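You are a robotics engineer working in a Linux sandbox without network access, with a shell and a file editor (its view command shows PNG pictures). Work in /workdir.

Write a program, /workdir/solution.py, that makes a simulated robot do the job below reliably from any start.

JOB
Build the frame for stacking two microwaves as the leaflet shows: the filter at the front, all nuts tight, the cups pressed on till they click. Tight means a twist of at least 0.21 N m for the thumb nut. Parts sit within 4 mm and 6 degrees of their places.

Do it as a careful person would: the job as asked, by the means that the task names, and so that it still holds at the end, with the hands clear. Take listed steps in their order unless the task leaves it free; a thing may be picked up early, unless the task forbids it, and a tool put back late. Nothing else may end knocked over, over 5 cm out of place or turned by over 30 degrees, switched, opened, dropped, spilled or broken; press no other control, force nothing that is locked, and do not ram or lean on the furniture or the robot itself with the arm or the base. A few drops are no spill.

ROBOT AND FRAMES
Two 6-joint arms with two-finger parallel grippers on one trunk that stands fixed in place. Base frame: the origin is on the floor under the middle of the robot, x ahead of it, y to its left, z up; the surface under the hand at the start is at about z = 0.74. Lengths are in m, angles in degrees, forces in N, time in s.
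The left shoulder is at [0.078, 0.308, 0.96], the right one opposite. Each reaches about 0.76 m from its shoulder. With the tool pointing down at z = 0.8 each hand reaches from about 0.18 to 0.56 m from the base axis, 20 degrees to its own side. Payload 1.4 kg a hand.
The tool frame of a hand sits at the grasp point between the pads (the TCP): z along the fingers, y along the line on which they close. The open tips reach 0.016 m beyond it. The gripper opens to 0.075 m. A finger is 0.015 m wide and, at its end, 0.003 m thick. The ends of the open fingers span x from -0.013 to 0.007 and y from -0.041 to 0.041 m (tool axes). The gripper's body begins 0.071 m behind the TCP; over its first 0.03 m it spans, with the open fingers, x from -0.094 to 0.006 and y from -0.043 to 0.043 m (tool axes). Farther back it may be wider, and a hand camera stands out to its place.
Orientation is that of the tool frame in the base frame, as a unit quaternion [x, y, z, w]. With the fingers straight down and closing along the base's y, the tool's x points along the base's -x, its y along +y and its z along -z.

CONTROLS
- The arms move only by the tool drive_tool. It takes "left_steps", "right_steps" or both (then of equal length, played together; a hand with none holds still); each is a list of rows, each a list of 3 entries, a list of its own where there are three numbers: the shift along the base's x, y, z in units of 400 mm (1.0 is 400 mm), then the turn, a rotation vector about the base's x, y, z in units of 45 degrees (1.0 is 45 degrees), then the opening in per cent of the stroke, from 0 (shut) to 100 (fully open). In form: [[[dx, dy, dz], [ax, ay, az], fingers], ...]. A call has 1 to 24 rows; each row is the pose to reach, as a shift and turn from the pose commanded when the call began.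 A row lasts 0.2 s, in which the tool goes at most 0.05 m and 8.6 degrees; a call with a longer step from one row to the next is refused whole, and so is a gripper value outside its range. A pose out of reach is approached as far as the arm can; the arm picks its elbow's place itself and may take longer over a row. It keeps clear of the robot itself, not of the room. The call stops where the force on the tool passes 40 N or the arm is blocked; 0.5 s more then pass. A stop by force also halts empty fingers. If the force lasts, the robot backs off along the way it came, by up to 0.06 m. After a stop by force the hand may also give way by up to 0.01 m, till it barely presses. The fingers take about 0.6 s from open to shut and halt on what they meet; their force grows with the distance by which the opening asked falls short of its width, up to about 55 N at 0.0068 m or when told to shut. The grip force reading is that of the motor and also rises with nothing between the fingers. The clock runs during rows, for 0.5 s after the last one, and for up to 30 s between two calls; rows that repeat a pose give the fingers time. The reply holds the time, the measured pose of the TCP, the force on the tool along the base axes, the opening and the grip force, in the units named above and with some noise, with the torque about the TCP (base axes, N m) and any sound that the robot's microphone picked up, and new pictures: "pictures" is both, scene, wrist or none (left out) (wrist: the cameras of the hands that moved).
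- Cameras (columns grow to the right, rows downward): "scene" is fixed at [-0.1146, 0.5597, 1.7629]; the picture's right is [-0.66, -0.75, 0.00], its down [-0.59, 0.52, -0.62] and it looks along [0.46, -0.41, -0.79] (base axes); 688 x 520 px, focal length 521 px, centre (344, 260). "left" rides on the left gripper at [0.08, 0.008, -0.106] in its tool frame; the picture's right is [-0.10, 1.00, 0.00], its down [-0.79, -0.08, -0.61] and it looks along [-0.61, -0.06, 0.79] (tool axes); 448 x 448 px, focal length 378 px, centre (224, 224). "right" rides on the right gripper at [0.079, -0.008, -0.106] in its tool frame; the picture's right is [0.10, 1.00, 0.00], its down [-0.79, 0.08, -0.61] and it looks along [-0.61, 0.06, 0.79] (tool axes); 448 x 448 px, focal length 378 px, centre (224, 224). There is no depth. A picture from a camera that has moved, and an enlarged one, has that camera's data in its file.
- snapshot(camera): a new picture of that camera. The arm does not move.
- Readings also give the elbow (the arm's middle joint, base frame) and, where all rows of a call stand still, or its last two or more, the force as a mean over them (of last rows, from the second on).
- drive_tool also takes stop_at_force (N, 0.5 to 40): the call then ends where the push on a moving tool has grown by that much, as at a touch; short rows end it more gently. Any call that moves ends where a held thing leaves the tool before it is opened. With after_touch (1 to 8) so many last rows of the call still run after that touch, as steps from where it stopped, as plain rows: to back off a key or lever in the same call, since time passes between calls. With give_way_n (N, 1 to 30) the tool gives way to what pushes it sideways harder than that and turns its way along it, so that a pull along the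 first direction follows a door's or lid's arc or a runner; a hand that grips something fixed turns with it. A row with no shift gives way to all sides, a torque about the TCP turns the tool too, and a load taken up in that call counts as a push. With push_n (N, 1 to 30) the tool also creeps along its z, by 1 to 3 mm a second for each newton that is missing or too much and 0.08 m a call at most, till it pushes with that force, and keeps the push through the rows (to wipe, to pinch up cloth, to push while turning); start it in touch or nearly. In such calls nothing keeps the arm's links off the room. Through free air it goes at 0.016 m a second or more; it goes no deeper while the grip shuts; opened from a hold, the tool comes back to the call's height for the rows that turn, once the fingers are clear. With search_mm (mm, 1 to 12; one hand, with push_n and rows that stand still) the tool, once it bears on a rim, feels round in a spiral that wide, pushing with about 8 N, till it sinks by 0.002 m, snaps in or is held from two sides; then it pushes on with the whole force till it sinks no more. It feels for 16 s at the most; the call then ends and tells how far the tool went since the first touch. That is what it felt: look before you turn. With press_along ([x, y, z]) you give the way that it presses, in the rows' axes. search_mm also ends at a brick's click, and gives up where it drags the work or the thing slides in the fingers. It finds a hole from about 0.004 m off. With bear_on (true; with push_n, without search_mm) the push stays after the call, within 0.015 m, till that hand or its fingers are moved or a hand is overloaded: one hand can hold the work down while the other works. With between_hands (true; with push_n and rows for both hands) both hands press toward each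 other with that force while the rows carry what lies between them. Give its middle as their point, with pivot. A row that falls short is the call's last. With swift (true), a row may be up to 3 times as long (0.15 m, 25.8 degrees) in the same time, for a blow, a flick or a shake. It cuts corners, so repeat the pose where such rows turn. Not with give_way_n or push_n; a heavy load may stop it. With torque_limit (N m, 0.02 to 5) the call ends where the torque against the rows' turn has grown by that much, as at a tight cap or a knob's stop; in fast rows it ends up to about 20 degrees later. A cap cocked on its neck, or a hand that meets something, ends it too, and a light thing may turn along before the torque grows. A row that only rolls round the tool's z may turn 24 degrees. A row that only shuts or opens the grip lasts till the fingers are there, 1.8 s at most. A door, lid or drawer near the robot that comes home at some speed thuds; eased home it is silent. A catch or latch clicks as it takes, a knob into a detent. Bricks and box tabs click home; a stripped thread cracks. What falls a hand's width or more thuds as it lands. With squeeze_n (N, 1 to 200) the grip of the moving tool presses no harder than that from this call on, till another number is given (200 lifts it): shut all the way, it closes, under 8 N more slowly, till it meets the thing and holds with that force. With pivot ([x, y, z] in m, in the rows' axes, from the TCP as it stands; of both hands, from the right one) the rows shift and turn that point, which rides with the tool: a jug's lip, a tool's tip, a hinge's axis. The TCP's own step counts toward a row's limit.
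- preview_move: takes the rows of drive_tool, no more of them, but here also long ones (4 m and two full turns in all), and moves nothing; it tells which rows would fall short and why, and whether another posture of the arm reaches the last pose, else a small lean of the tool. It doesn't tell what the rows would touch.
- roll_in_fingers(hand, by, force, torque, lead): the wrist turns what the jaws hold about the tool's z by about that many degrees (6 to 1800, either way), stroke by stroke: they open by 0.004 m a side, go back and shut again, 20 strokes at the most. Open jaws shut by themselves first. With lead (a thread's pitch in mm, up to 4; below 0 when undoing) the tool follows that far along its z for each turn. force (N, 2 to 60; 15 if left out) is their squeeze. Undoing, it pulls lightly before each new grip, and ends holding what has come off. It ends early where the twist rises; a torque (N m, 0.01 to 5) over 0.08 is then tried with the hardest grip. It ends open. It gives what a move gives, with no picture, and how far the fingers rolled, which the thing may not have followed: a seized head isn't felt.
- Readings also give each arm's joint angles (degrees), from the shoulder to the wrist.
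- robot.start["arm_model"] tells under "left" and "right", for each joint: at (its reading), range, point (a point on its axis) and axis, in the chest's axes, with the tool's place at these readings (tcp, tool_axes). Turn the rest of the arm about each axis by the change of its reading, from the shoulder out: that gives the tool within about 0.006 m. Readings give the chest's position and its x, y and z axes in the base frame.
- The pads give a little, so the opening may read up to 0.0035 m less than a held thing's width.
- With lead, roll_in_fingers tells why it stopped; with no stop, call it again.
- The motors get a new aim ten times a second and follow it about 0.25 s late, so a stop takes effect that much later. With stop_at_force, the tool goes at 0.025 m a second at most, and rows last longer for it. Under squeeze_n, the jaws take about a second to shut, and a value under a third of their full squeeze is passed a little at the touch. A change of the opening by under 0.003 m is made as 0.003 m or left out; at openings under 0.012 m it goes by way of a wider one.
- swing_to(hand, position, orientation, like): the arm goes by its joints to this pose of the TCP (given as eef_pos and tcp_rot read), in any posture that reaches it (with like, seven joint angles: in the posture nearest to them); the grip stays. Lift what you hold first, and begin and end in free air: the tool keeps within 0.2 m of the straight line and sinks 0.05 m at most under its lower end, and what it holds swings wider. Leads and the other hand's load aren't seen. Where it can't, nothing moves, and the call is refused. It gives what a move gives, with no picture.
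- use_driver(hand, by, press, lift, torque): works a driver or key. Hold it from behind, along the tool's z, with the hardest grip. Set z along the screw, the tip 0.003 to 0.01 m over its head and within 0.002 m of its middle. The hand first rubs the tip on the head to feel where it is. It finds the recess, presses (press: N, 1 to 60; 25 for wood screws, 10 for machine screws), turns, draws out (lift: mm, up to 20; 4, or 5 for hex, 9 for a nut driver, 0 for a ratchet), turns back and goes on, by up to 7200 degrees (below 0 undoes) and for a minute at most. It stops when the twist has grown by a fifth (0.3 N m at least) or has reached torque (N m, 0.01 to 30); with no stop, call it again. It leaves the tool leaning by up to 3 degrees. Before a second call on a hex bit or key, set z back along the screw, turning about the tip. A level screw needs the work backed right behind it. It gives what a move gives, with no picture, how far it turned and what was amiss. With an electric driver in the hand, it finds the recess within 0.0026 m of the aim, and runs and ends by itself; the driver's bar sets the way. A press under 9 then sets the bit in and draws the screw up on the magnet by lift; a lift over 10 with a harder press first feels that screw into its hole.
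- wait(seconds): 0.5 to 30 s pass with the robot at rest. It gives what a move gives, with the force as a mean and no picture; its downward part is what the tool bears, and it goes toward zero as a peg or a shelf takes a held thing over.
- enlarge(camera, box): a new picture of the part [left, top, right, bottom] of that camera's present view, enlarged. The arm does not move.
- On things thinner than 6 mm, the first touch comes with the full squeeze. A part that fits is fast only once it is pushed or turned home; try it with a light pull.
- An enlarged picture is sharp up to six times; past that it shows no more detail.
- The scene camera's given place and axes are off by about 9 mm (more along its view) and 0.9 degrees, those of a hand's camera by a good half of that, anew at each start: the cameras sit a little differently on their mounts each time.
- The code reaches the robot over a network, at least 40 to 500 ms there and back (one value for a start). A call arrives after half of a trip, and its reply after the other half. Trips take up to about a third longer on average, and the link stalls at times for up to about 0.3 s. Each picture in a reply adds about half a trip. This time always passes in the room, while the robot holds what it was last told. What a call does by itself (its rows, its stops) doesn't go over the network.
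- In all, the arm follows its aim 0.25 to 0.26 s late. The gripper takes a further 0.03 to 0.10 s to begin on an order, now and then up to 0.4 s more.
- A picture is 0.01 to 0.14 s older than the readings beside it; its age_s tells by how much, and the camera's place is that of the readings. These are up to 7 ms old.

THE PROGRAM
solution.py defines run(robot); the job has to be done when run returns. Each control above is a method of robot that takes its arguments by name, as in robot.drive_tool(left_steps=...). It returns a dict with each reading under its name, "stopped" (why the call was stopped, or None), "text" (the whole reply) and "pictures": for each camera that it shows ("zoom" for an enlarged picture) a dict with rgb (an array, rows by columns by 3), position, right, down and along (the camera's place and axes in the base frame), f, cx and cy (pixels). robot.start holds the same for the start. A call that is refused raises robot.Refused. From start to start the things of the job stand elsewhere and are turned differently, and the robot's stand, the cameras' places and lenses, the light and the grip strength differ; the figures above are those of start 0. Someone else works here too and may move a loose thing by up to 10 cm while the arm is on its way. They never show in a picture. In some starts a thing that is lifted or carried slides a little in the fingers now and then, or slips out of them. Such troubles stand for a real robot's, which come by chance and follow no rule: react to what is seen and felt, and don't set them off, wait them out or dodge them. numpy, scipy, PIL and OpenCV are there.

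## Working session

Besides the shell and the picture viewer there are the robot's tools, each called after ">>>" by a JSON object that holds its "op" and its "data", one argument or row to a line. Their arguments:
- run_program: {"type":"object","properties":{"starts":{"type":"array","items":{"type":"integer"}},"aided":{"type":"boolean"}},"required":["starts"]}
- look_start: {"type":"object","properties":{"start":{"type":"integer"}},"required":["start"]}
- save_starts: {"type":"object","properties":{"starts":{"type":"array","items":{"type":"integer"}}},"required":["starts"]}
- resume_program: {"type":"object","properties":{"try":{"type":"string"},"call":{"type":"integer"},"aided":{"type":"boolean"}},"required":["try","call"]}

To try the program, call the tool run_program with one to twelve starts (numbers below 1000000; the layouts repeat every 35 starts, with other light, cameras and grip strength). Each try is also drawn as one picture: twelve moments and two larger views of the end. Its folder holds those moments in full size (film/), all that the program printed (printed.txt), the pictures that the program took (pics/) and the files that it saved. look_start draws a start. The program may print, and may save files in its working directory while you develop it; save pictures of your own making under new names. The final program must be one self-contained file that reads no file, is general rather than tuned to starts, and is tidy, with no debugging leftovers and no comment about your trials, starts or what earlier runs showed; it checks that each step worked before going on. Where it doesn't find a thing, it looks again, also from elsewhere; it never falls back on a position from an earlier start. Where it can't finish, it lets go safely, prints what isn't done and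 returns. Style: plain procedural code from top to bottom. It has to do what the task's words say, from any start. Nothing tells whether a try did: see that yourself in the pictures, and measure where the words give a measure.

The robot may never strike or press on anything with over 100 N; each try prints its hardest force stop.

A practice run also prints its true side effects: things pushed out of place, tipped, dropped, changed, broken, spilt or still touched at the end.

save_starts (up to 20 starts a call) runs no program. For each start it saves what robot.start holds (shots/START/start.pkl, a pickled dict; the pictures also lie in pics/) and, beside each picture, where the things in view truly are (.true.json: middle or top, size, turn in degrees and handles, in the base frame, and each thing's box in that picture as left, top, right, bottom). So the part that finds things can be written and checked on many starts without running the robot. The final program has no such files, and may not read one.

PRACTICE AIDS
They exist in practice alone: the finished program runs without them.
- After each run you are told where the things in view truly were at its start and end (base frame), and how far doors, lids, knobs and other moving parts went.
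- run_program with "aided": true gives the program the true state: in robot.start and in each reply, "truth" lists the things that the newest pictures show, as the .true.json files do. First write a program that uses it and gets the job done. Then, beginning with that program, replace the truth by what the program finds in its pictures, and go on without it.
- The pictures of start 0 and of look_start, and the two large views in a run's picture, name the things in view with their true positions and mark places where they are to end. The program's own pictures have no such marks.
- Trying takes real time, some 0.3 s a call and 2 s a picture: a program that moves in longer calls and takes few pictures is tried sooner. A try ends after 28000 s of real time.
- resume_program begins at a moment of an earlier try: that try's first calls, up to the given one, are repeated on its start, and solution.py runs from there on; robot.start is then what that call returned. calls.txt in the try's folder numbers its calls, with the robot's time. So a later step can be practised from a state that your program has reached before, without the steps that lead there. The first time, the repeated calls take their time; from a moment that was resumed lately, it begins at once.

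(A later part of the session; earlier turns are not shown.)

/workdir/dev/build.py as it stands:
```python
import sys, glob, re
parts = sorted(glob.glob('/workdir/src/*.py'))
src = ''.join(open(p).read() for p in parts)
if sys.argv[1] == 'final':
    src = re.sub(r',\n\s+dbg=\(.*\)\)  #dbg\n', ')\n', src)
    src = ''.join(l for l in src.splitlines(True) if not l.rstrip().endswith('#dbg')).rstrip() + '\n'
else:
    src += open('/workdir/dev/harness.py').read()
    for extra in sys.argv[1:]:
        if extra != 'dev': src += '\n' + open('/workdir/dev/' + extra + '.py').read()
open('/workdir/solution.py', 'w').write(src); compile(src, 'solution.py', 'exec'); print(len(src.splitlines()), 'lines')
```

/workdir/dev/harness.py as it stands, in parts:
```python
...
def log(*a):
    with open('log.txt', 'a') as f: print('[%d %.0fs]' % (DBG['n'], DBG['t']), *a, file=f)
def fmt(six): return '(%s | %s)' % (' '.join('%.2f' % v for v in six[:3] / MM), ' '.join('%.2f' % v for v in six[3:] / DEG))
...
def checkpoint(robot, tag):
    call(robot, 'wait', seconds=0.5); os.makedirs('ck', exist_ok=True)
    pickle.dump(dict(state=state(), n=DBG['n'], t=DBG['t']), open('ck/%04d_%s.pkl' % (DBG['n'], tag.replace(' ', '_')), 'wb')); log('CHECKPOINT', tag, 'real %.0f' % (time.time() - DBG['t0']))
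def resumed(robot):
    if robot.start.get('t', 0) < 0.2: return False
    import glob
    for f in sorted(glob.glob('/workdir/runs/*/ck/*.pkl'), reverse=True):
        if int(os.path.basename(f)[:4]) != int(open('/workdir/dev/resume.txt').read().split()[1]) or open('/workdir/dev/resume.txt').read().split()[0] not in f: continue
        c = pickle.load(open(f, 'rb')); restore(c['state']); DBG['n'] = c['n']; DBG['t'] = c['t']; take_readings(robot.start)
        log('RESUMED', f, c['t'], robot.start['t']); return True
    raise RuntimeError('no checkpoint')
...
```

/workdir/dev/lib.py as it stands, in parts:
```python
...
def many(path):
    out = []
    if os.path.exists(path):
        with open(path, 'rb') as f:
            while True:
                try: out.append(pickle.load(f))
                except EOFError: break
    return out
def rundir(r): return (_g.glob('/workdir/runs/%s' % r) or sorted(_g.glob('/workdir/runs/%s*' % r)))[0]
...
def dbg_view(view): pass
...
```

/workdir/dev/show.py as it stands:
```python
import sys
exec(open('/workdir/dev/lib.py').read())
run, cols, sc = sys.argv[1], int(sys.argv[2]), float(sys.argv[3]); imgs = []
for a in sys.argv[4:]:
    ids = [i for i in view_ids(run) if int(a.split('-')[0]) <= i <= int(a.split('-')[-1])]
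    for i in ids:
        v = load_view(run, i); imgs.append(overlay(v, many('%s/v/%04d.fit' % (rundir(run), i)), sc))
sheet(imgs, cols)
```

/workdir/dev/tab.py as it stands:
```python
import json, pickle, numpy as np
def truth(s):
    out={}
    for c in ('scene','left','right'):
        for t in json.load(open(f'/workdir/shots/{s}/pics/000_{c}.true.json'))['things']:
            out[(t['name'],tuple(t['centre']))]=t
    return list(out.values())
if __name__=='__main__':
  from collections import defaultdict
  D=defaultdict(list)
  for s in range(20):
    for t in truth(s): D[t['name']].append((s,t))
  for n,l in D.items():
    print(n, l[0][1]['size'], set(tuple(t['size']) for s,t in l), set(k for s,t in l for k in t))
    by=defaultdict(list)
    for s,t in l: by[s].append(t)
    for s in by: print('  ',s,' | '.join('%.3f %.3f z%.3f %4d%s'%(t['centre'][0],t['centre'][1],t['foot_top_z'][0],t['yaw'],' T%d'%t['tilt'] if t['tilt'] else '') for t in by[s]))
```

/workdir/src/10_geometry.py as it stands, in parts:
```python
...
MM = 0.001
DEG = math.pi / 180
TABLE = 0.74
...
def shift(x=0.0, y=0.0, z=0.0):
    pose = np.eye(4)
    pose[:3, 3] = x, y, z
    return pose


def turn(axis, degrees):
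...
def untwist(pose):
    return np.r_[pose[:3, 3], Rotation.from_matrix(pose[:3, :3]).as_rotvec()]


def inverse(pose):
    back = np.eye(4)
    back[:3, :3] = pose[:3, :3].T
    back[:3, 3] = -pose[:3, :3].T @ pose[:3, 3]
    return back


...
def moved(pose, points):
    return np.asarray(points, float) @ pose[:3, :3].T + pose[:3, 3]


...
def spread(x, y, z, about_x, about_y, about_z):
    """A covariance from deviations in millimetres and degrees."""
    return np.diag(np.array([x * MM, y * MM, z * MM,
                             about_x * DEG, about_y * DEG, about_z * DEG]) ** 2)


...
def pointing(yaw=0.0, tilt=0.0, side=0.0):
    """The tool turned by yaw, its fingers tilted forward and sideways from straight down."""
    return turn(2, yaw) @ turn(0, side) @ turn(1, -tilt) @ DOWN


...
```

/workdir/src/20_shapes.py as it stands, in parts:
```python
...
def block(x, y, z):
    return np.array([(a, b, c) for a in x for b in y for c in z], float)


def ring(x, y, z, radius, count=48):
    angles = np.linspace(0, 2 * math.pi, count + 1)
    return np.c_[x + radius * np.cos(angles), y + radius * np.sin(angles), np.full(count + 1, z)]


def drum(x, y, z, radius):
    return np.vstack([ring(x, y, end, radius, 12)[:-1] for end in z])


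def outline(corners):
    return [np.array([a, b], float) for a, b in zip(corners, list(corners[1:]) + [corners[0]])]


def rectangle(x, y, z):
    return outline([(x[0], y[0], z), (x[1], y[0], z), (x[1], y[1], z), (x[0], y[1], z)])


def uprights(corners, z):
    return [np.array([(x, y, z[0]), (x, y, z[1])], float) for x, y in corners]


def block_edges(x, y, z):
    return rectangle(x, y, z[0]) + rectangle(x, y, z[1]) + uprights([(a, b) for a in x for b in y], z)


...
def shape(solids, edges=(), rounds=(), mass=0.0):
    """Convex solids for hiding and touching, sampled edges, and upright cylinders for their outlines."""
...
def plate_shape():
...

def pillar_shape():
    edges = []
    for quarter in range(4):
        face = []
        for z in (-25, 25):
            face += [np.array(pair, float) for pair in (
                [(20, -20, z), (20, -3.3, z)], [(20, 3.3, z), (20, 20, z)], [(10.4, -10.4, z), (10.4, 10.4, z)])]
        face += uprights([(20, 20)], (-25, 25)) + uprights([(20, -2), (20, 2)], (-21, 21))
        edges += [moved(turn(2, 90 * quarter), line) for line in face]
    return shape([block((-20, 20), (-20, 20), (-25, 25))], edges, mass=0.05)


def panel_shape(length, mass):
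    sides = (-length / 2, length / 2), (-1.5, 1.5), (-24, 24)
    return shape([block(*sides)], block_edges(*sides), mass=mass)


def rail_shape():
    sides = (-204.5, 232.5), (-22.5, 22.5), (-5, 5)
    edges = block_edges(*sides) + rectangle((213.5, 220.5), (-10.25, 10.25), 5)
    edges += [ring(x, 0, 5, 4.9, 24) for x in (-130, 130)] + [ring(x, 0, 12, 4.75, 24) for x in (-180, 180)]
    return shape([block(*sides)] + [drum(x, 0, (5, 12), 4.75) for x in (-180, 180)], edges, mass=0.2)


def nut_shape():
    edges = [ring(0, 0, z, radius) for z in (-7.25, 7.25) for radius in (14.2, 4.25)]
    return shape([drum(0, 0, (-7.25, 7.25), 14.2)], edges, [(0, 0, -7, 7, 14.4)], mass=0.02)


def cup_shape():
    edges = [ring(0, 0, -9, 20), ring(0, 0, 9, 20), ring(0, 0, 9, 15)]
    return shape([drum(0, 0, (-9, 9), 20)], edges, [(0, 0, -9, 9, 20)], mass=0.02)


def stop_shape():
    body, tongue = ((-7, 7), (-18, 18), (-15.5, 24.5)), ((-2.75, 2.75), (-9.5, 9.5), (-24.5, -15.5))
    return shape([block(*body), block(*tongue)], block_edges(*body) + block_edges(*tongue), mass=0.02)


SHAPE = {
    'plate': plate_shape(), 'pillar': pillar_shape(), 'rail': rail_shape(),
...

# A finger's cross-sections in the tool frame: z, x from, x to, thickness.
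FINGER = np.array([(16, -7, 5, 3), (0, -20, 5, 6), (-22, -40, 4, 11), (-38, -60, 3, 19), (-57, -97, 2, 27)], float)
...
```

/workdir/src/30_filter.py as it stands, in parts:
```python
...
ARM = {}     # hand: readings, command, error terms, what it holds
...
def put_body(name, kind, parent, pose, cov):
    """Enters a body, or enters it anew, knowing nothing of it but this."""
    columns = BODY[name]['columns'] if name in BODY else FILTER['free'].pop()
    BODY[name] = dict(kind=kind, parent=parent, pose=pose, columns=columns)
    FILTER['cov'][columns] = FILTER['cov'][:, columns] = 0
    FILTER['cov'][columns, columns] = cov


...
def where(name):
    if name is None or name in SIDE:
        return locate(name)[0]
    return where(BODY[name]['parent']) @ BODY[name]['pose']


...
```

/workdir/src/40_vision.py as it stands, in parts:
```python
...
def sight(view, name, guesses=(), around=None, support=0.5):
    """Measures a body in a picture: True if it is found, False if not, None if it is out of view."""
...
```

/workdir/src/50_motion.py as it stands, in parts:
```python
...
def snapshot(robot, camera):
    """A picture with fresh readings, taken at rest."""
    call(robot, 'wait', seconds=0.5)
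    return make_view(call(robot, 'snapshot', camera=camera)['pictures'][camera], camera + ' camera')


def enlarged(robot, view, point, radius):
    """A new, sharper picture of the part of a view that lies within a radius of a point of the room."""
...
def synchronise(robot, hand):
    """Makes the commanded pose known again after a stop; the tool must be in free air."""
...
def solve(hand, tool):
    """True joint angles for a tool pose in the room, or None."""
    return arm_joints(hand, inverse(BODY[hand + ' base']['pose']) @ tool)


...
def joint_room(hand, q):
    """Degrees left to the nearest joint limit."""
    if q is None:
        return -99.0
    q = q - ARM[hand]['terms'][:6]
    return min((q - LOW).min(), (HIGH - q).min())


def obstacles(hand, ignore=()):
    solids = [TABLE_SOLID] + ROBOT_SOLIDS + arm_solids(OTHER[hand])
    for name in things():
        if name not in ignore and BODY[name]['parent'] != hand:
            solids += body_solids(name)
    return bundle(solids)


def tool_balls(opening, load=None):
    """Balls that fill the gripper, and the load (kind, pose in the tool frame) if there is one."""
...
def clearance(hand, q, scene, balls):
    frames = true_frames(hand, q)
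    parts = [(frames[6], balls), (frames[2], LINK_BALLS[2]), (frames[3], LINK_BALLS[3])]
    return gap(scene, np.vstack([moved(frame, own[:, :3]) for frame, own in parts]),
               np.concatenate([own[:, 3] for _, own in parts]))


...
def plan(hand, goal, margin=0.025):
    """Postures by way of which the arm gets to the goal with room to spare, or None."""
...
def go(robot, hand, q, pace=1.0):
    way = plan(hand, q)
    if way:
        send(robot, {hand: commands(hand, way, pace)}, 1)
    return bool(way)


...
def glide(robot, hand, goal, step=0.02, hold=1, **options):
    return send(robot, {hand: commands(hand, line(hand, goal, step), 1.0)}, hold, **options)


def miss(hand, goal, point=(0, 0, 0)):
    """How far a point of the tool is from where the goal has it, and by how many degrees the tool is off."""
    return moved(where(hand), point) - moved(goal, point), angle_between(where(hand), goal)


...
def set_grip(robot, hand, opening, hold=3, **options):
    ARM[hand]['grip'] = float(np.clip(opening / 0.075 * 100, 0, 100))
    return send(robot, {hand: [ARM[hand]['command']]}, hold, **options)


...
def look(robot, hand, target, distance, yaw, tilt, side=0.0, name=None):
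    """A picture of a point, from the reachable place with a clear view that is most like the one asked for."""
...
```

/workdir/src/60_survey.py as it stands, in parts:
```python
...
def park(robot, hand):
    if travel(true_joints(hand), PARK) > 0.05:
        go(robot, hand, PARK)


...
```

```bash
cd /workdir; python3 dev/show.py 016_start5 4 0.8 60-110; cat runs/016_start5/log.txt | grep -v see | head -40
```

```text
[62 88s] CHECKPOINT calibrated real 98
[62 88s] plate [0.4594 0.0828 0.74  ]
[65 93s] survey 0065 0.25 -0.36201620174815796
[68 96s] survey 0068 0.25 -0.6220162017481581
[71 100s] survey 0071 0.45 -0.6220162017481581
[74 103s] survey 0074 0.45 -0.36201620174815796
[77 106s] survey 0077 0.66 -0.502016201748158
[80 110s] survey 0080 0.66 -0.24201620174815797
[83 114s] rail front 0083
[86 117s] rail rear 0086
[89 121s] vent 0089
[92 128s] vent 0092
[95 132s] long 0095
[98 138s] filter 0098
[102 145s] survey 0102 0.25 0.477983798251842
[105 149s] survey 0105 0.25 0.737983798251842
[108 152s] survey 0108 0.45 0.737983798251842
[111 155s] survey 0111 0.45 0.477983798251842
[114 158s] survey 0114 0.66 0.6179837982518421
[117 162s] survey 0117 0.66 0.357983798251842
[120 166s] rail front 0120
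[123 169s] rail rear 0123
[126 173s] vent 0126
[129 179s] vent 0129
[132 184s] long 0132
[135 189s] filter 0135
[142 200s] settle -1.1 1.8 -0.6|0.43  0.9 1.4 2.2|0.72  -0.2 -0.6 0.2|0.22  0.5 -0.9 -0.4|0.24  dn 0.1 0.1 -0.2|0.18  dn -0.9 0.5 -2.0|0.25
[148 206s] settle -1.0 -1.0 -0.7|0.22  -0.9 -1.7 -0.6|0.27  0.0 0.3 1.0|0.16  0.1 0.5 -0.1|0.48  dn -1.5 -0.2 -1.3|0.50  dn -0.4 0.7 -0.8|0.52
[154 213s] settle -0.3 1.0 -0.7|0.16  0.3 0.2 0.4|0.27  0.4 0.6 -1.0|0.31  -1.1 -0.3 -1.9|0.37  dn -0.2 -0.4 1.0|0.18  dn -0.4 0.4 -0.4|0.24
[160 220s] settle -0.5 0.2 0.7|0.30  -1.2 0.1 -0.9|0.29  -0.6 -1.0 0.0|0.12  0.1 1.1 0.1|0.35  dn 0.2 1.4 -0.0|0.33  dn -0.4 0.1 -0.1|0.37
[160 220s] [[-0.2226 -0.3814 -0.8216 -0.1727 -0.1394 -0.2896]
 [ 0.3491  0.768   0.0851  0.264   0.2968  0.1279]]
[167 230s] settle 0.7 1.3 -0.3|0.23  -0.6 2.5 -1.0|0.42  -0.6 -2.1 -0.7|0.28  0.3 -2.6 -1.3|0.26  dn -1.9 0.8 -1.8|0.49  dn -1.4 0.7 0.1|0.05
[173 237s] settle -0.7 -1.0 -1.0|0.31  -0.3 -0.9 -0.5|0.12  -0.7 0.3 -0.5|0.23  0.5 0.4 0.1|0.12  dn -0.3 -0.4 0.9|0.14  dn -1.2 0.1 1.1|0.20
[179 244s] settle -1.8 0.9 -4.8|0.66  0.0 -0.8 1.5|0.25  0.0 -0.9 1.4|0.13  0.3 1.1 0.8|0.20  dn -0.7 1.3 -0.9|0.42  dn -0.0 0.3 2.0|0.09
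[185 250s] settle -0.1 -0.2 -1.7|0.29  0.1 -0.4 -1.1|0.22  0.4 1.4 0.5|0.14  0.1 1.2 -0.5|0.27  dn -0.2 0.3 -1.0|0.16  dn -0.6 -0.9 0.7|0.13
[185 250s] [[-0.246  -0.8562 -0.7048 -0.078  -0.1878 -0.2515]
 [ 0.2897  0.5438  0.1973  0.1374  0.1435  0.0909]]
[192 260s] settle -2.5 -0.9 -0.1|0.19  0.4 1.2 1.7|0.26  1.6 1.0 1.7|0.37  -1.3 -0.0 -0.8|0.36  dn 0.0 -1.1 0.7|0.29  dn 0.2 0.6 3.1|0.10
[198 267s] settle 1.8 0.2 -1.1|0.20  -0.1 0.7 -1.3|0.13  -0.7 -0.1 -1.7|0.14  -0.8 0.4 -1.0|0.16  dn -0.6 -0.1 -0.3|0.18  dn 1.0 -0.9 3.2|0.21
```

View /workdir/m.png

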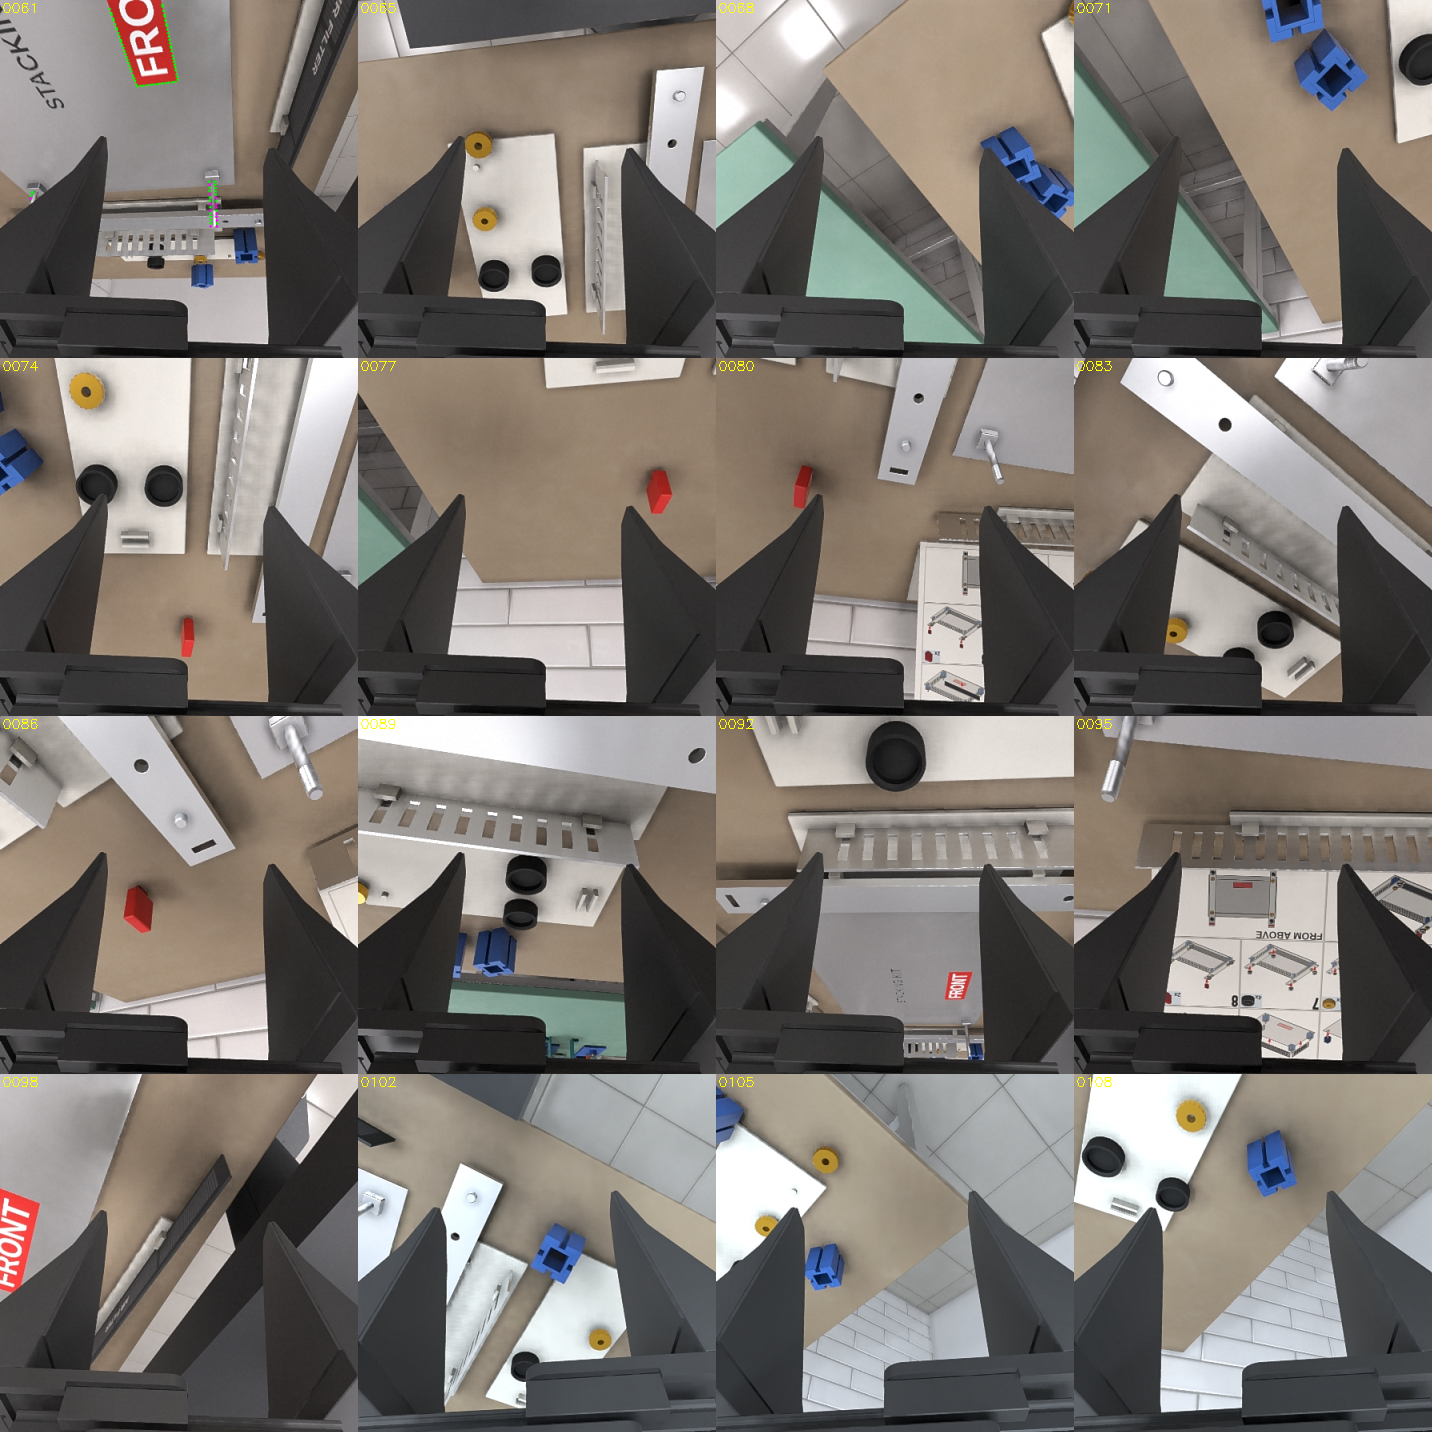

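```bash
cd /workdir; python3 - <<'E'
import re
s=open('src/20_shapes.py').read()
a=s.index('def pillar_shape'); b=s.index("# A finger's cross")
new='''def pillar_shape():
    edges = []
    for quarter in range(4):
        face = []
        for z in (-25, 25):
            face += [np.array(pair, float) for pair in (
                [(20, -20, z), (20, -3.3, z)], [(20, 3.3, z), (20, 20, z)], [(10.55, -10.55, z), (10.55, 10.55, z)])]
        face += uprights([(20, 20)], (-25, 25)) + uprights([(20, -2.25), (20, 2.25)], (-21, 21))
        edges += [moved(turn(2, 90 * quarter), line) for line in face]
    return shape([block((-20, 20), (-20, 20), (-25, 25))], edges, mass=0.05)


def panel_shape(length, mass, slots=()):
    sides = (-length / 2, length / 2), (-1.5, 1.5), (-24, 24)
    edges = block_edges(*sides)
    for x in slots:
        for y in sides[1]:
            edges += outline([(x - 4, y, -14.75), (x + 4, y, -14.75), (x + 4, y, 14.75), (x - 4, y, 14.75)])
    return shape([block(*sides)], edges, mass=mass)


def rail_shape():
    sides = (-205, 232.5), (-22.5, 22.5), (-5, 5)
    edges = block_edges(*sides) + rectangle((213.25, 220.25), (-10.75, 10.75), 5)
    edges += [ring(x, 0, 5, 4.95, 24) for x in (-130, 130)] + [ring(x, 0, 12, 4.0, 24) for x in (-180, 180)]
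    return shape([block(*sides)] + [drum(x, 0, (5, 12), 4.5) for x in (-180, 180)], edges, mass=0.2)


def nut_shape():
    edges = [ring(0, 0, 7.25, 14), ring(0, 0, 7.25, 4.35), ring(0, 0, -2.75, 14.2), ring(0, 0, -7.25, 8),
             ring(0, 0, -7.25, 4.35)]
    return shape([drum(0, 0, (-2.75, 7.25), 14.3), drum(0, 0, (-7.25, -2.75), 8)], edges,
                 [(0, 0, -2.5, 7, 14.4)], mass=0.02)


def cup_shape():
    edges = [ring(0, 0, -9, 20), ring(0, 0, 9, 20), ring(0, 0, 9, 17.45)]
    return shape([drum(0, 0, (-9, 9), 20)], edges, [(0, 0, -9, 9, 20)], mass=0.02)


def stop_shape():
    body, tongue = ((-7, 7), (-18, 18), (-15.5, 24.5)), ((-2.75, 2.75), (-9.5, 9.5), (-24.5, -15.5))
    rounded = (-6.6, 6.6), (-17.6, 17.6), (-15.1, 24.1)
    return shape([block(*rounded), block(*tongue)], block_edges(*rounded) + block_edges(*tongue), mass=0.02)


SHAPE = {
    'plate': plate_shape(), 'pillar': pillar_shape(), 'rail': rail_shape(), 'filter': panel_shape(430, 0.07),
    'short vent': panel_shape(230, 0.04, range(-80, 81, 20)), 'long vent': panel_shape(430, 0.07, range(-180, 181, 20)),
    'nut': nut_shape(), 'cup': cup_shape(), 'stop': stop_shape(),
}

'''
open('src/20_shapes.py','w').write(s[:a]+new+s[b:])
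s=open('src/50_motion.py').read()
s=s.replace('''    way = plan(hand, q)
    if way:
''','''    way = plan(hand, q)
    if way:
        synchronise(robot, hand)
''')
open('src/50_motion.py','w').write(s)
E
cat > dev/e8.py <<'E'
def run(robot):
    resumed(robot); hand = 'left'; park(robot, 'right')
    P = where('plate'); W = P @ inverse(shift(0.495, 0.01, TABLE) @ turn(2, 1))
    put_body('lv', 'long vent', None, W @ shift(.706, -.015, .772) @ turn(2, -93), spread(3, 3, 2, 0.5, 0.3, 0.7))
    for x in (-0.17, -0.05):
        v = look(robot, hand, moved(where('lv'), (x, 0, 0)), 0.22, -15, 25, name='lv'); sight(v, 'lv', support=0.4); sight(v, 'plate', support=0.7)
    set_grip(robot, hand, 0.036)
    def goal(back): return where('lv') @ turn(2, 90) @ shift(0, 0.1, -0.002) @ pointing(0, 47) @ shift(0.001, 0, -0.016 - back)
    log('room', joint_room(hand, solve(hand, goal(0))), joint_room(hand, solve(hand, goal(0.03))))
    log(go(robot, hand, solve(hand, goal(0.03))))
    v = snapshot(robot, hand); sight(v, 'lv', support=0.4)
    glide(robot, hand, goal(0.008), 0.008); v = snapshot(robot, hand); sight(v, 'lv', support=0.4); log(miss(hand, goal(0.008)), ARM[hand]['force'])
    for back in (0.002, -0.004, -0.010):
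        glide(robot, hand, goal(back), 0.003); v = snapshot(robot, hand); sight(v, 'lv', support=0.4); log(back, fmt(untwist(inverse(goal(back)) @ where(hand))), ARM[hand]['force'])
    set_grip(robot, hand, 0, squeeze_n=30); log(ARM[hand]['opening'], ARM[hand]['squeeze']); v = snapshot(robot, hand); sight(v, 'lv', support=0.4)
    glide(robot, hand, shift(z=0.03) @ where(hand), 0.005); v = snapshot(robot, hand); dbg_view(v); log(ARM[hand]['opening'], ARM[hand]['force'])
E
echo "016_start0 59" > dev/resume.txt; python3 dev/build.py e8; ls runs/016_start0/ck; head -3 runs/016_start0/calls.txt
```

```text
1270 lines
0059_calibrated.pkl
1 1.3 s swing_to
2 2.1 s swing_to
3 4.1 s drive_tool
```

>>> {"op": "resume_program", "data": {
  "try": "016_start0",
  "call": 59
}}

```text
start 0: the program ran to its end; ended at 113 s after 29 calls; force stops 0; side effects: stack rest long2 is still touched; picture: runs/019_start0/film.png
truly, at the start (base frame, m): stacking plate middle [0.495, 0.01, 0.781], turned -89.0 degrees; air filter middle [0.263, 0.022, 0.772], turned -94.0 degrees; short vent panel middle [0.488, 0.4, 0.772], turned 0.0 degrees; top rail middle [0.497, 0.325, 0.768], turned -90.0 degrees; rear stop middle [0.444, 0.512, 0.772], turned -13.0 degrees; corner pillar middle [0.485, 0.642, 0.765], turned 26.0 degrees; corner pillar middle [0.642, 0.497, 0.765], turned -77.0 degrees; long vent panel middle [0.706, -0.015, 0.772], turned -93.0 degrees; short vent panel middle [0.506, -0.382, 0.772], turned -2.0 degrees; top rail middle [0.518, -0.307, 0.768], turned -92.0 degrees; rear stop middle [0.259, -0.616, 0.764], turned -58.0 degrees; corner pillar middle [0.284, -0.382, 0.765], turned 95.0 degrees; corner pillar middle [0.461, -0.655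, 0.765], turned 165.0 degrees; thumb nut middle [0.318, 0.565, 0.755], turned -48.0 degrees; foot cup middle [0.502, 0.556, 0.757], turned -90.0 degrees; thumb nut middle [0.394, 0.549, 0.755], turned 10.0 degrees
truly, at the end (base frame, m): stacking plate middle [0.495, 0.01, 0.781], turned -89.0 degrees; air filter middle [0.263, 0.022, 0.772], turned -94.0 degrees; short vent panel middle [0.488, 0.4, 0.772], turned 0.0 degrees; top rail middle [0.497, 0.325, 0.768], turned -90.0 degrees; rear stop middle [0.444, 0.512, 0.772], turned -13.0 degrees; corner pillar middle [0.485, 0.642, 0.765], turned 26.0 degrees; corner pillar middle [0.642, 0.497, 0.765], turned -77.0 degrees; long vent panel middle [0.703, -0.012, 0.778], turned -92.0 degrees; short vent panel middle [0.506, -0.382, 0.772], turned -2.0 degrees; top rail middle [0.518, -0.307, 0.768], turned -92.0 degrees; rear stop middle [0.259, -0.616, 0.764], turned -58.0 degrees; corner pillar middle [0.284, -0.382, 0.765], turned 95.0 degrees; corner pillar middle [0.461, -0.655, 0.765], turned 165.0 degrees; thumb nut middle [0.318, 0.565, 0.755], turned -48.0 degrees; foot cup middle [0.502, 0.556, 0.757], turned -90.0 degrees; thumb nut middle [0.394, 0.549, 0.755], turned 10.0 degrees
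```

```bash
cd /workdir; cat runs/019_start0/log.txt; python3 dev/show.py 019 4 0.8 60-110
```

```text
[59 78s] RESUMED /workdir/runs/016_start0/ck/0059_calibrated.pkl 78.2 78.2
[63 87s]   see 0063 left  lv OK  sup 0.83 n 509 sur 1.2 (1.12 0.82 -1.96 | -0.10 0.24 -0.40) 
[66 90s]   see 0066 left  lv OK  sup 0.78 n 715 sur 4.6 (-1.07 1.83 0.22 | 0.04 0.14 0.44) 
[67 92s] room 19.436534386610568 34.92050422158661
[68 93s] True
[70 94s]   see 0070 left  lv OK  sup 0.86 n 635 sur 2.7 (0.73 -0.58 1.32 | -0.02 -0.07 -0.08) 
[73 97s]   see 0073 left  lv OK  sup 0.77 n 621 sur 5.4 (-0.48 0.14 -1.51 | -0.43 0.09 -0.00) 
[73 97s] (array([0.0003, 0.0007, 0.0005]), 0.19861605233708302) [-5.4  1.9  0.4]
[76 100s]   see 0076 left  lv OK  sup 0.63 n 580 sur 4.9 (-0.14 0.98 0.53 | -0.09 -0.11 0.01) 
[76 100s] 0.002 (3.20 0.55 -0.89 | 0.05 0.60 0.24) [-0.4 -1.3  1.3]
[79 102s]   see 0079 left  lv BAD sup 0.57 n 565 sur 7.7 (-0.90 0.52 -0.25 | -0.02 0.07 -0.24) 
[79 102s] -0.004 (4.56 1.46 -1.69 | -0.15 1.12 0.32) [-6.6  1.7  0.9]
[82 105s]   see 0082 left  lv OK  sup 0.40 n 546 sur 3.5 (-0.24 0.46 -0.16 | -0.09 -0.11 -0.01) 
[82 105s] -0.01 (5.02 1.49 -1.56 | -0.60 1.10 0.37) [-6.9  2.7  0.7]
[83 108s] 0.0153 26.7
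[85 109s]   see 0085 left  lv BAD sup 0.33 n 598 sur 8.8 (0.34 0.58 0.51 | 0.05 -0.33 0.07) 
[88 113s] 0.0153 [-0.7 -0.7 -1.4]
```

View /workdir/m.png

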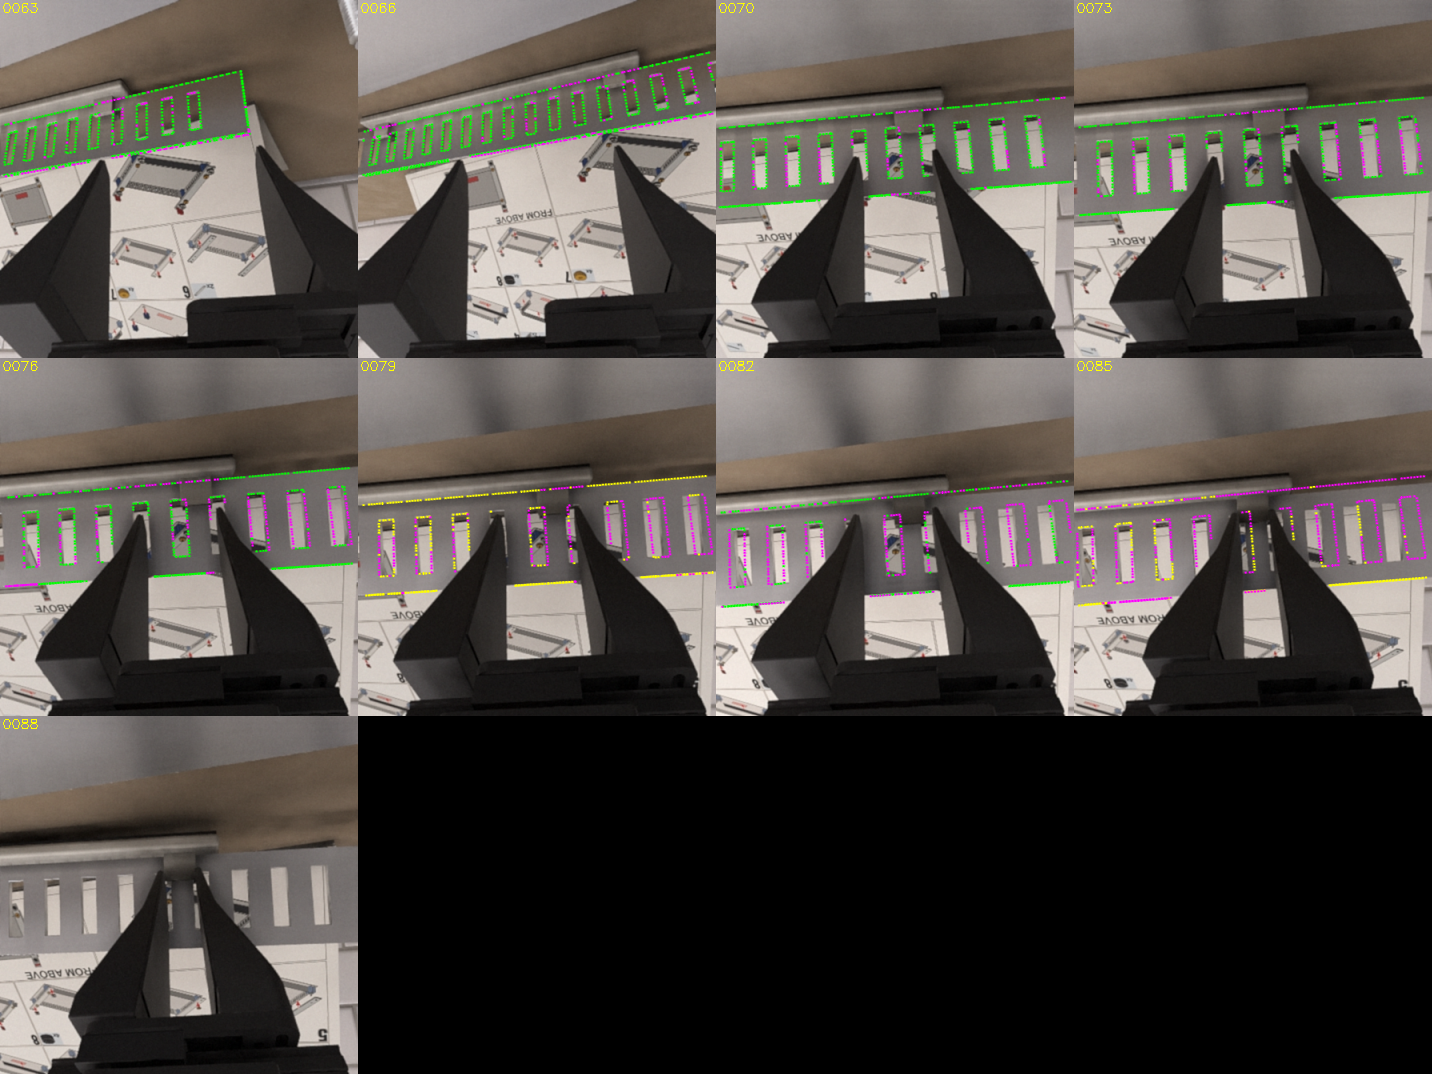

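```bash
cd /workdir; cat runs/018_start0/log.txt | grep -E "long|filter|vent"; python3 dev/show.py 018 3 0.9 111-112 123-124 127-128; cat runs/019_start0/printed.txt | head; ls runs/019_start0 runs/019_start0/film
```

```text
[108 123s] vent 0107 0108 737.0 [239.6 356.5] [0.4049 0.402  0.772 ]
[112 126s] vent 0111 0112 737.0 [225.9 364.2] [0.4049 0.402  0.772 ]
[116 131s] vent 0115 0116 737.0 [224.  370.1] [0.4049 0.402  0.772 ]
[120 135s] vent 0119 0120 730.6 [235.6 357.2] [0.5448 0.4033 0.772 ]
[124 140s] long 0123 0124 550.3 [213.8 325.8] [0.7002 0.1548 0.772 ]
[128 142s] long 0127 0128 557.6 [221.1 312.4] [0.7002 0.1548 0.772 ]
[132 146s] filter 0131 0132 557.6 [212.2 330.1] [0.26   0.1706 0.772 ]
[136 149s] filter 0135 0136 550.3 [224.  325.8] [0.26   0.1706 0.772 ]
runs/019_start0:
calls.pkl
calls.txt
film
film.png
log.txt
pics
printed.txt
solution.py
v

runs/019_start0/film:
00_77s.png
01_86s.png
02_86s.png
03_92s.png
04_92s.png
05_97s.png
06_97s.png
07_102s.png
08_102s.png
09_108s.png
10_108s.png
11_113s.png
```

View /workdir/m.png

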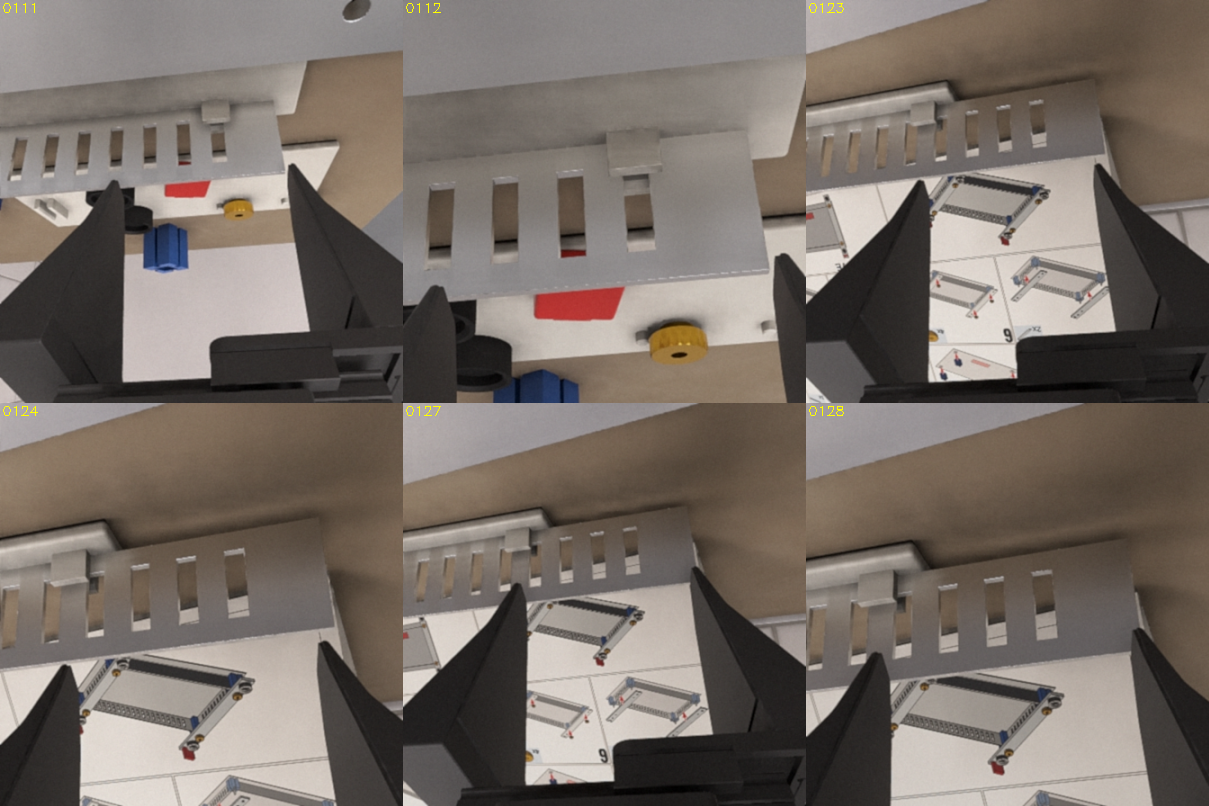

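```bash
cd /workdir; cat > dev/e9.py <<'E'
def run(robot):
    resumed(robot); hand = 'left'; park(robot, 'right')
    P = where('plate'); W = P @ inverse(shift(0.495, 0.01, TABLE) @ turn(2, 1))
    put_body('lv', 'long vent', None, W @ shift(.706, -.015, .772) @ turn(2, -93), spread(3, 3, 2, 0.5, 0.3, 0.7))
    for x in (-0.17, -0.05):
        v = look(robot, hand, moved(where('lv'), (x, 0, 0)), 0.22, -15, 25, name='lv'); sight(v, 'lv', support=0.4); sight(v, 'plate', support=0.7)
    set_grip(robot, hand, 0.04)
    scene, balls = obstacles(hand, ['lv']), tool_balls(0.04); found = None
    def goal(m, s, back=0, along=0.0): return where('lv') @ shift(-along, 0, 0.024 - 0.008) @ turn(0, m) @ pointing(0, s) @ shift(0, 0, -0.010 - back)
    for m in range(0, 60, 2):
        for s in sorted(range(-70, 71, 5), key=abs):
            q = solve(hand, goal(m, s))
            if joint_room(hand, q) > 3 and clearance(hand, q, scene, balls) > 0.003: found = m, s; break
        if found: break
    log('grasp', found, q)
    log(go(robot, hand, solve(hand, shift(z=0.04) @ goal(m, s, 0.01))))
    t = moved(where('lv'), (0.1, 0, 0)); o = look(robot, 'right', t, 0.3, 55, 30, name='lv')
    def watch():
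        o = snapshot(robot, 'right'); dbg_view(enlarged(robot, o, moved(where('lv'), (0.08, 0, 0)), 0.11))
    glide(robot, hand, goal(m, s), 0.008); log(fmt(untwist(inverse(goal(m, s)) @ where(hand))), ARM[hand]['force']); watch(); checkpoint(robot, 'x')
    set_grip(robot, hand, 0, squeeze_n=20); log(ARM[hand]['opening'], ARM[hand]['squeeze'], fmt(untwist(inverse(goal(m, s)) @ where(hand)))); watch()
    for k in (1, 2, 3, 5):
        glide(robot, hand, shift(z=0.006 * k, x=-0.003 * k) @ goal(m, s), 0.005); log(ARM[hand]['opening'], ARM[hand]['force']); watch()
E
python3 dev/build.py e9
```

```text
1277 lines
```

>>> {"op": "resume_program", "data": {
  "try": "016_start0",
  "call": 59
}}

```text
start 0: the program ran to its end; ended at 120 s after 37 calls; force stops 0; side effects: stack vent back is still touched; picture: runs/020_start0/film.png
truly, at the start (base frame, m): stacking plate middle [0.495, 0.01, 0.781], turned -89.0 degrees; air filter middle [0.263, 0.022, 0.772], turned -94.0 degrees; short vent panel middle [0.488, 0.4, 0.772], turned 0.0 degrees; top rail middle [0.497, 0.325, 0.768], turned -90.0 degrees; rear stop middle [0.444, 0.512, 0.772], turned -13.0 degrees; corner pillar middle [0.485, 0.642, 0.765], turned 26.0 degrees; corner pillar middle [0.642, 0.497, 0.765], turned -77.0 degrees; long vent panel middle [0.706, -0.015, 0.772], turned -93.0 degrees; short vent panel middle [0.506, -0.382, 0.772], turned -2.0 degrees; top rail middle [0.518, -0.307, 0.768], turned -92.0 degrees; rear stop middle [0.259, -0.616, 0.764], turned -58.0 degrees; corner pillar middle [0.284, -0.382, 0.765], turned 95.0 degrees; corner pillar middle [0.461, -0.655, 0.765], turned 165.0 degrees; thumb nut middle [0.318, 0.565, 0.755], turned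 -48.0 degrees; foot cup middle [0.502, 0.556, 0.757], turned -90.0 degrees; thumb nut middle [0.394, 0.549, 0.755], turned 10.0 degrees
truly, at the end (base frame, m): stacking plate middle [0.495, 0.01, 0.781], turned -89.0 degrees; air filter middle [0.263, 0.022, 0.772], turned -94.0 degrees; short vent panel middle [0.488, 0.4, 0.772], turned 0.0 degrees; top rail middle [0.497, 0.325, 0.768], turned -90.0 degrees; rear stop middle [0.444, 0.512, 0.772], turned -13.0 degrees; corner pillar middle [0.485, 0.642, 0.765], turned 26.0 degrees; corner pillar middle [0.642, 0.497, 0.765], turned -77.0 degrees; long vent panel middle [0.694, -0.014, 0.779], turned -92.0 degrees; short vent panel middle [0.506, -0.382, 0.772], turned -2.0 degrees; top rail middle [0.518, -0.307, 0.768], turned -92.0 degrees; corner pillar middle [0.284, -0.382, 0.765], turned 95.0 degrees; thumb nut middle [0.318, 0.565, 0.755], turned -48.0 degrees; foot cup middle [0.502, 0.556, 0.757], turned -90.0 degrees; thumb nut middle [0.394, 0.549, 0.755], turned 10.0 degrees; foot cup middle [0.502, 0.486, 0.757], turned -90.0 degrees; thumb nut middle [0.292, -0.533, 0.755], turned -89.0 degrees
```

```bash
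cd /workdir; cat runs/020_start0/log.txt; python3 dev/show.py 020 3 0.8 70-130
```

```text
[59 78s] RESUMED /workdir/runs/016_start0/ck/0059_calibrated.pkl 78.2 78.2
[63 87s]   see 0063 left  lv OK  sup 0.83 n 509 sur 1.2 (1.12 0.82 -1.96 | -0.10 0.24 -0.40) 
[66 90s]   see 0066 left  lv OK  sup 0.72 n 716 sur 5.7 (-1.10 2.05 -0.51 | -0.44 0.25 0.40) 
[67 91s] grasp (38, 40) [ 22.9735  83.9533  25.6006  23.5598  63.788  -71.608 ]
[68 95s] True
[72 101s] (0.91 3.26 -1.33 | -0.60 -0.15 0.52) [-5.6  3.7  0.3]
[76 104s] CHECKPOINT x real 29
[77 107s] 0.0096 18.2 (-0.83 -1.98 -2.16 | 0.64 -0.08 -1.03)
[81 110s] 0.0029 [0.8 0.4 1.2]
[85 113s] 0.0029 [ 4.5 -1.8 -1.9]
[89 116s] 0.0029 [ 6.7 -1.3 -2.5]
[93 119s] 0.0029 [ 7.4 -1.9 -3.5]
```

View /workdir/m.png

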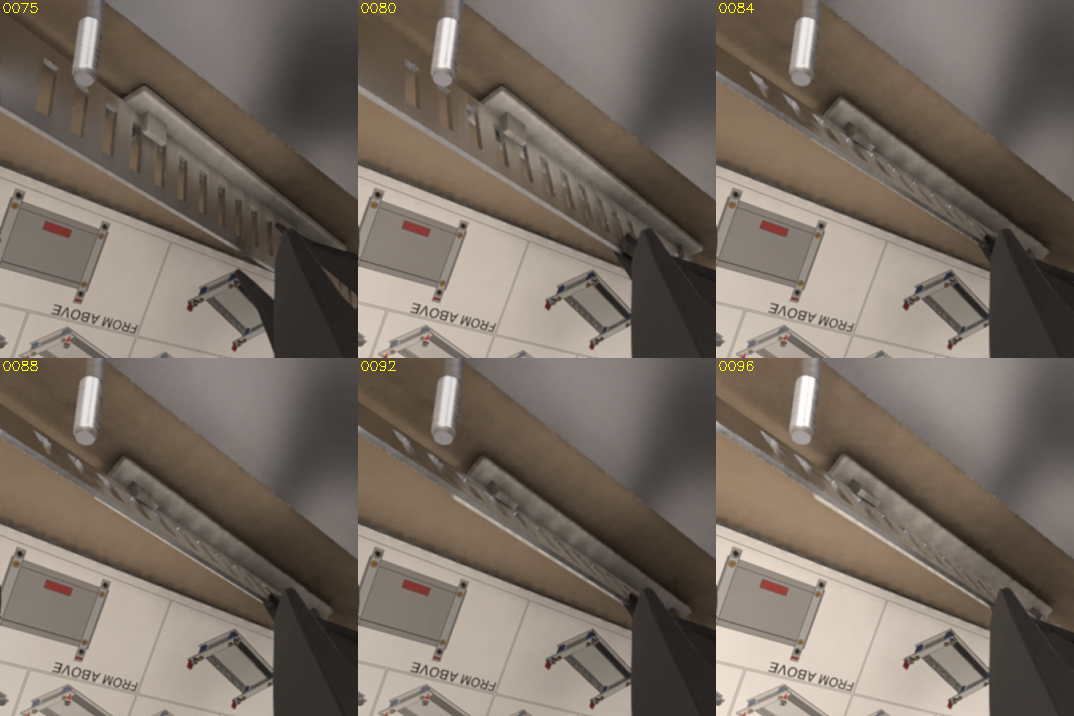

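```bash
cd /workdir; cat > dev/calls.py <<'E'
import sys
exec(open('/workdir/dev/lib.py').read())
run, hand, a, b = sys.argv[1], sys.argv[2], int(sys.argv[3]), int(sys.argv[4])
for c in many(rundir(run) + '/calls.pkl'):
    if a <= c['n'] <= b and c['control'] not in ('snapshot', 'enlarge'):
        A = c['arms'][hand]; d = untwist(inverse(A['command']) @ A['read'])
        print(c['n'], '%.0f' % c['t'], c['control'][:5], (A['read'][:3, 3] / MM).round(1), 'lag', ((A['read'][:3, 3] - A['command'][:3, 3]) / MM).round(1), (d[3:] / DEG).round(1), 'F', A['force'], 'T', A['torque'], 'o %.1f' % (A['opening'] / MM), A['squeeze'])
E
python3 dev/calls.py 020 left 72 100
```

```text
72 101 drive [704.4 -11.5 813. ] lag [1.4 1.8 5.2] [-0.3 -0.3  0.7] F [-5.6  3.7  0.3] T [-0.04, -0.05, -0.03] o 40.0 0.1
73 102 wait [704.5 -11.5 813.1] lag [1.5 1.8 5.3] [-0.3 -0.3  0.7] F [-6.2  3.   1. ] T [-0.02, -0.05, -0.07] o 40.0 0.1
76 104 wait [704.5 -11.6 813.2] lag [1.5 1.7 5.4] [-0.3 -0.3  0.7] F [-5.8  2.8  1.3] T [0.01, -0.08, -0.01] o 40.0 0.2
77 107 drive [699.3 -12.2 810.9] lag [-3.7  1.1  3.1] [ 0.9 -0.3 -0.9] F [-0.2  0.5  3.8] T [0.1, 0.26, -0.01] o 9.6 18.2
78 108 wait [699.2 -12.3 811. ] lag [-3.8  1.   3.2] [ 0.9 -0.3 -0.9] F [-1.1  0.6  2.7] T [0.09, 0.19, -0.03] o 9.5 17.5
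81 110 drive [692.2 -12.6 811.8] lag [-6.7  3.2 -9.3] [ 2.2  0.1 -1.9] F [0.8 0.4 1.2] T [0.04, 0.26, -0.01] o 2.9 22.6
82 111 wait [692.2 -12.7 811.8] lag [-6.7  3.1 -9.3] [ 2.2  0.1 -1.9] F [1.7 0.  0.2] T [-0.01, 0.13, -0.09] o 2.9 23.1
85 113 drive [690.4 -12.3 812. ] lag [ -5.4   3.4 -15. ] [ 2.2 -0.  -1.7] F [ 4.5 -1.8 -1.9] T [-0.04, 0.14, 0.0] o 2.9 22.7
86 114 wait [690.3 -12.3 812. ] lag [ -5.5   3.4 -15. ] [ 2.2 -0.  -1.7] F [ 5.9 -2.3 -0.4] T [-0.05, 0.1, -0.05] o 2.9 23.1
89 116 drive [687.8 -11.8 812.7] lag [ -5.    3.8 -20.4] [ 1.9  0.3 -1.6] F [ 6.7 -1.3 -2.5] T [-0.05, 0.02, 0.0] o 2.9 22.8
90 117 wait [687.8 -11.8 812.7] lag [ -5.    3.8 -20.4] [ 1.9  0.3 -1.6] F [ 6.1 -2.2 -2.5] T [-0.14, -0.01, 0.0] o 2.9 22.4
93 119 drive [681.1  -9.8 817.7] lag [ -5.1   5.7 -27. ] [ 2.6  1.  -1.4] F [ 7.4 -1.9 -3.5] T [0.0, 0.0, -0.03] o 2.9 22.3
94 120 wait [681.1  -9.8 817.7] lag [ -5.1   5.7 -27. ] [ 2.6  1.  -1.4] F [ 6.3 -2.1 -3. ] T [-0.05, -0.03, -0.04] o 2.9 22.4
```

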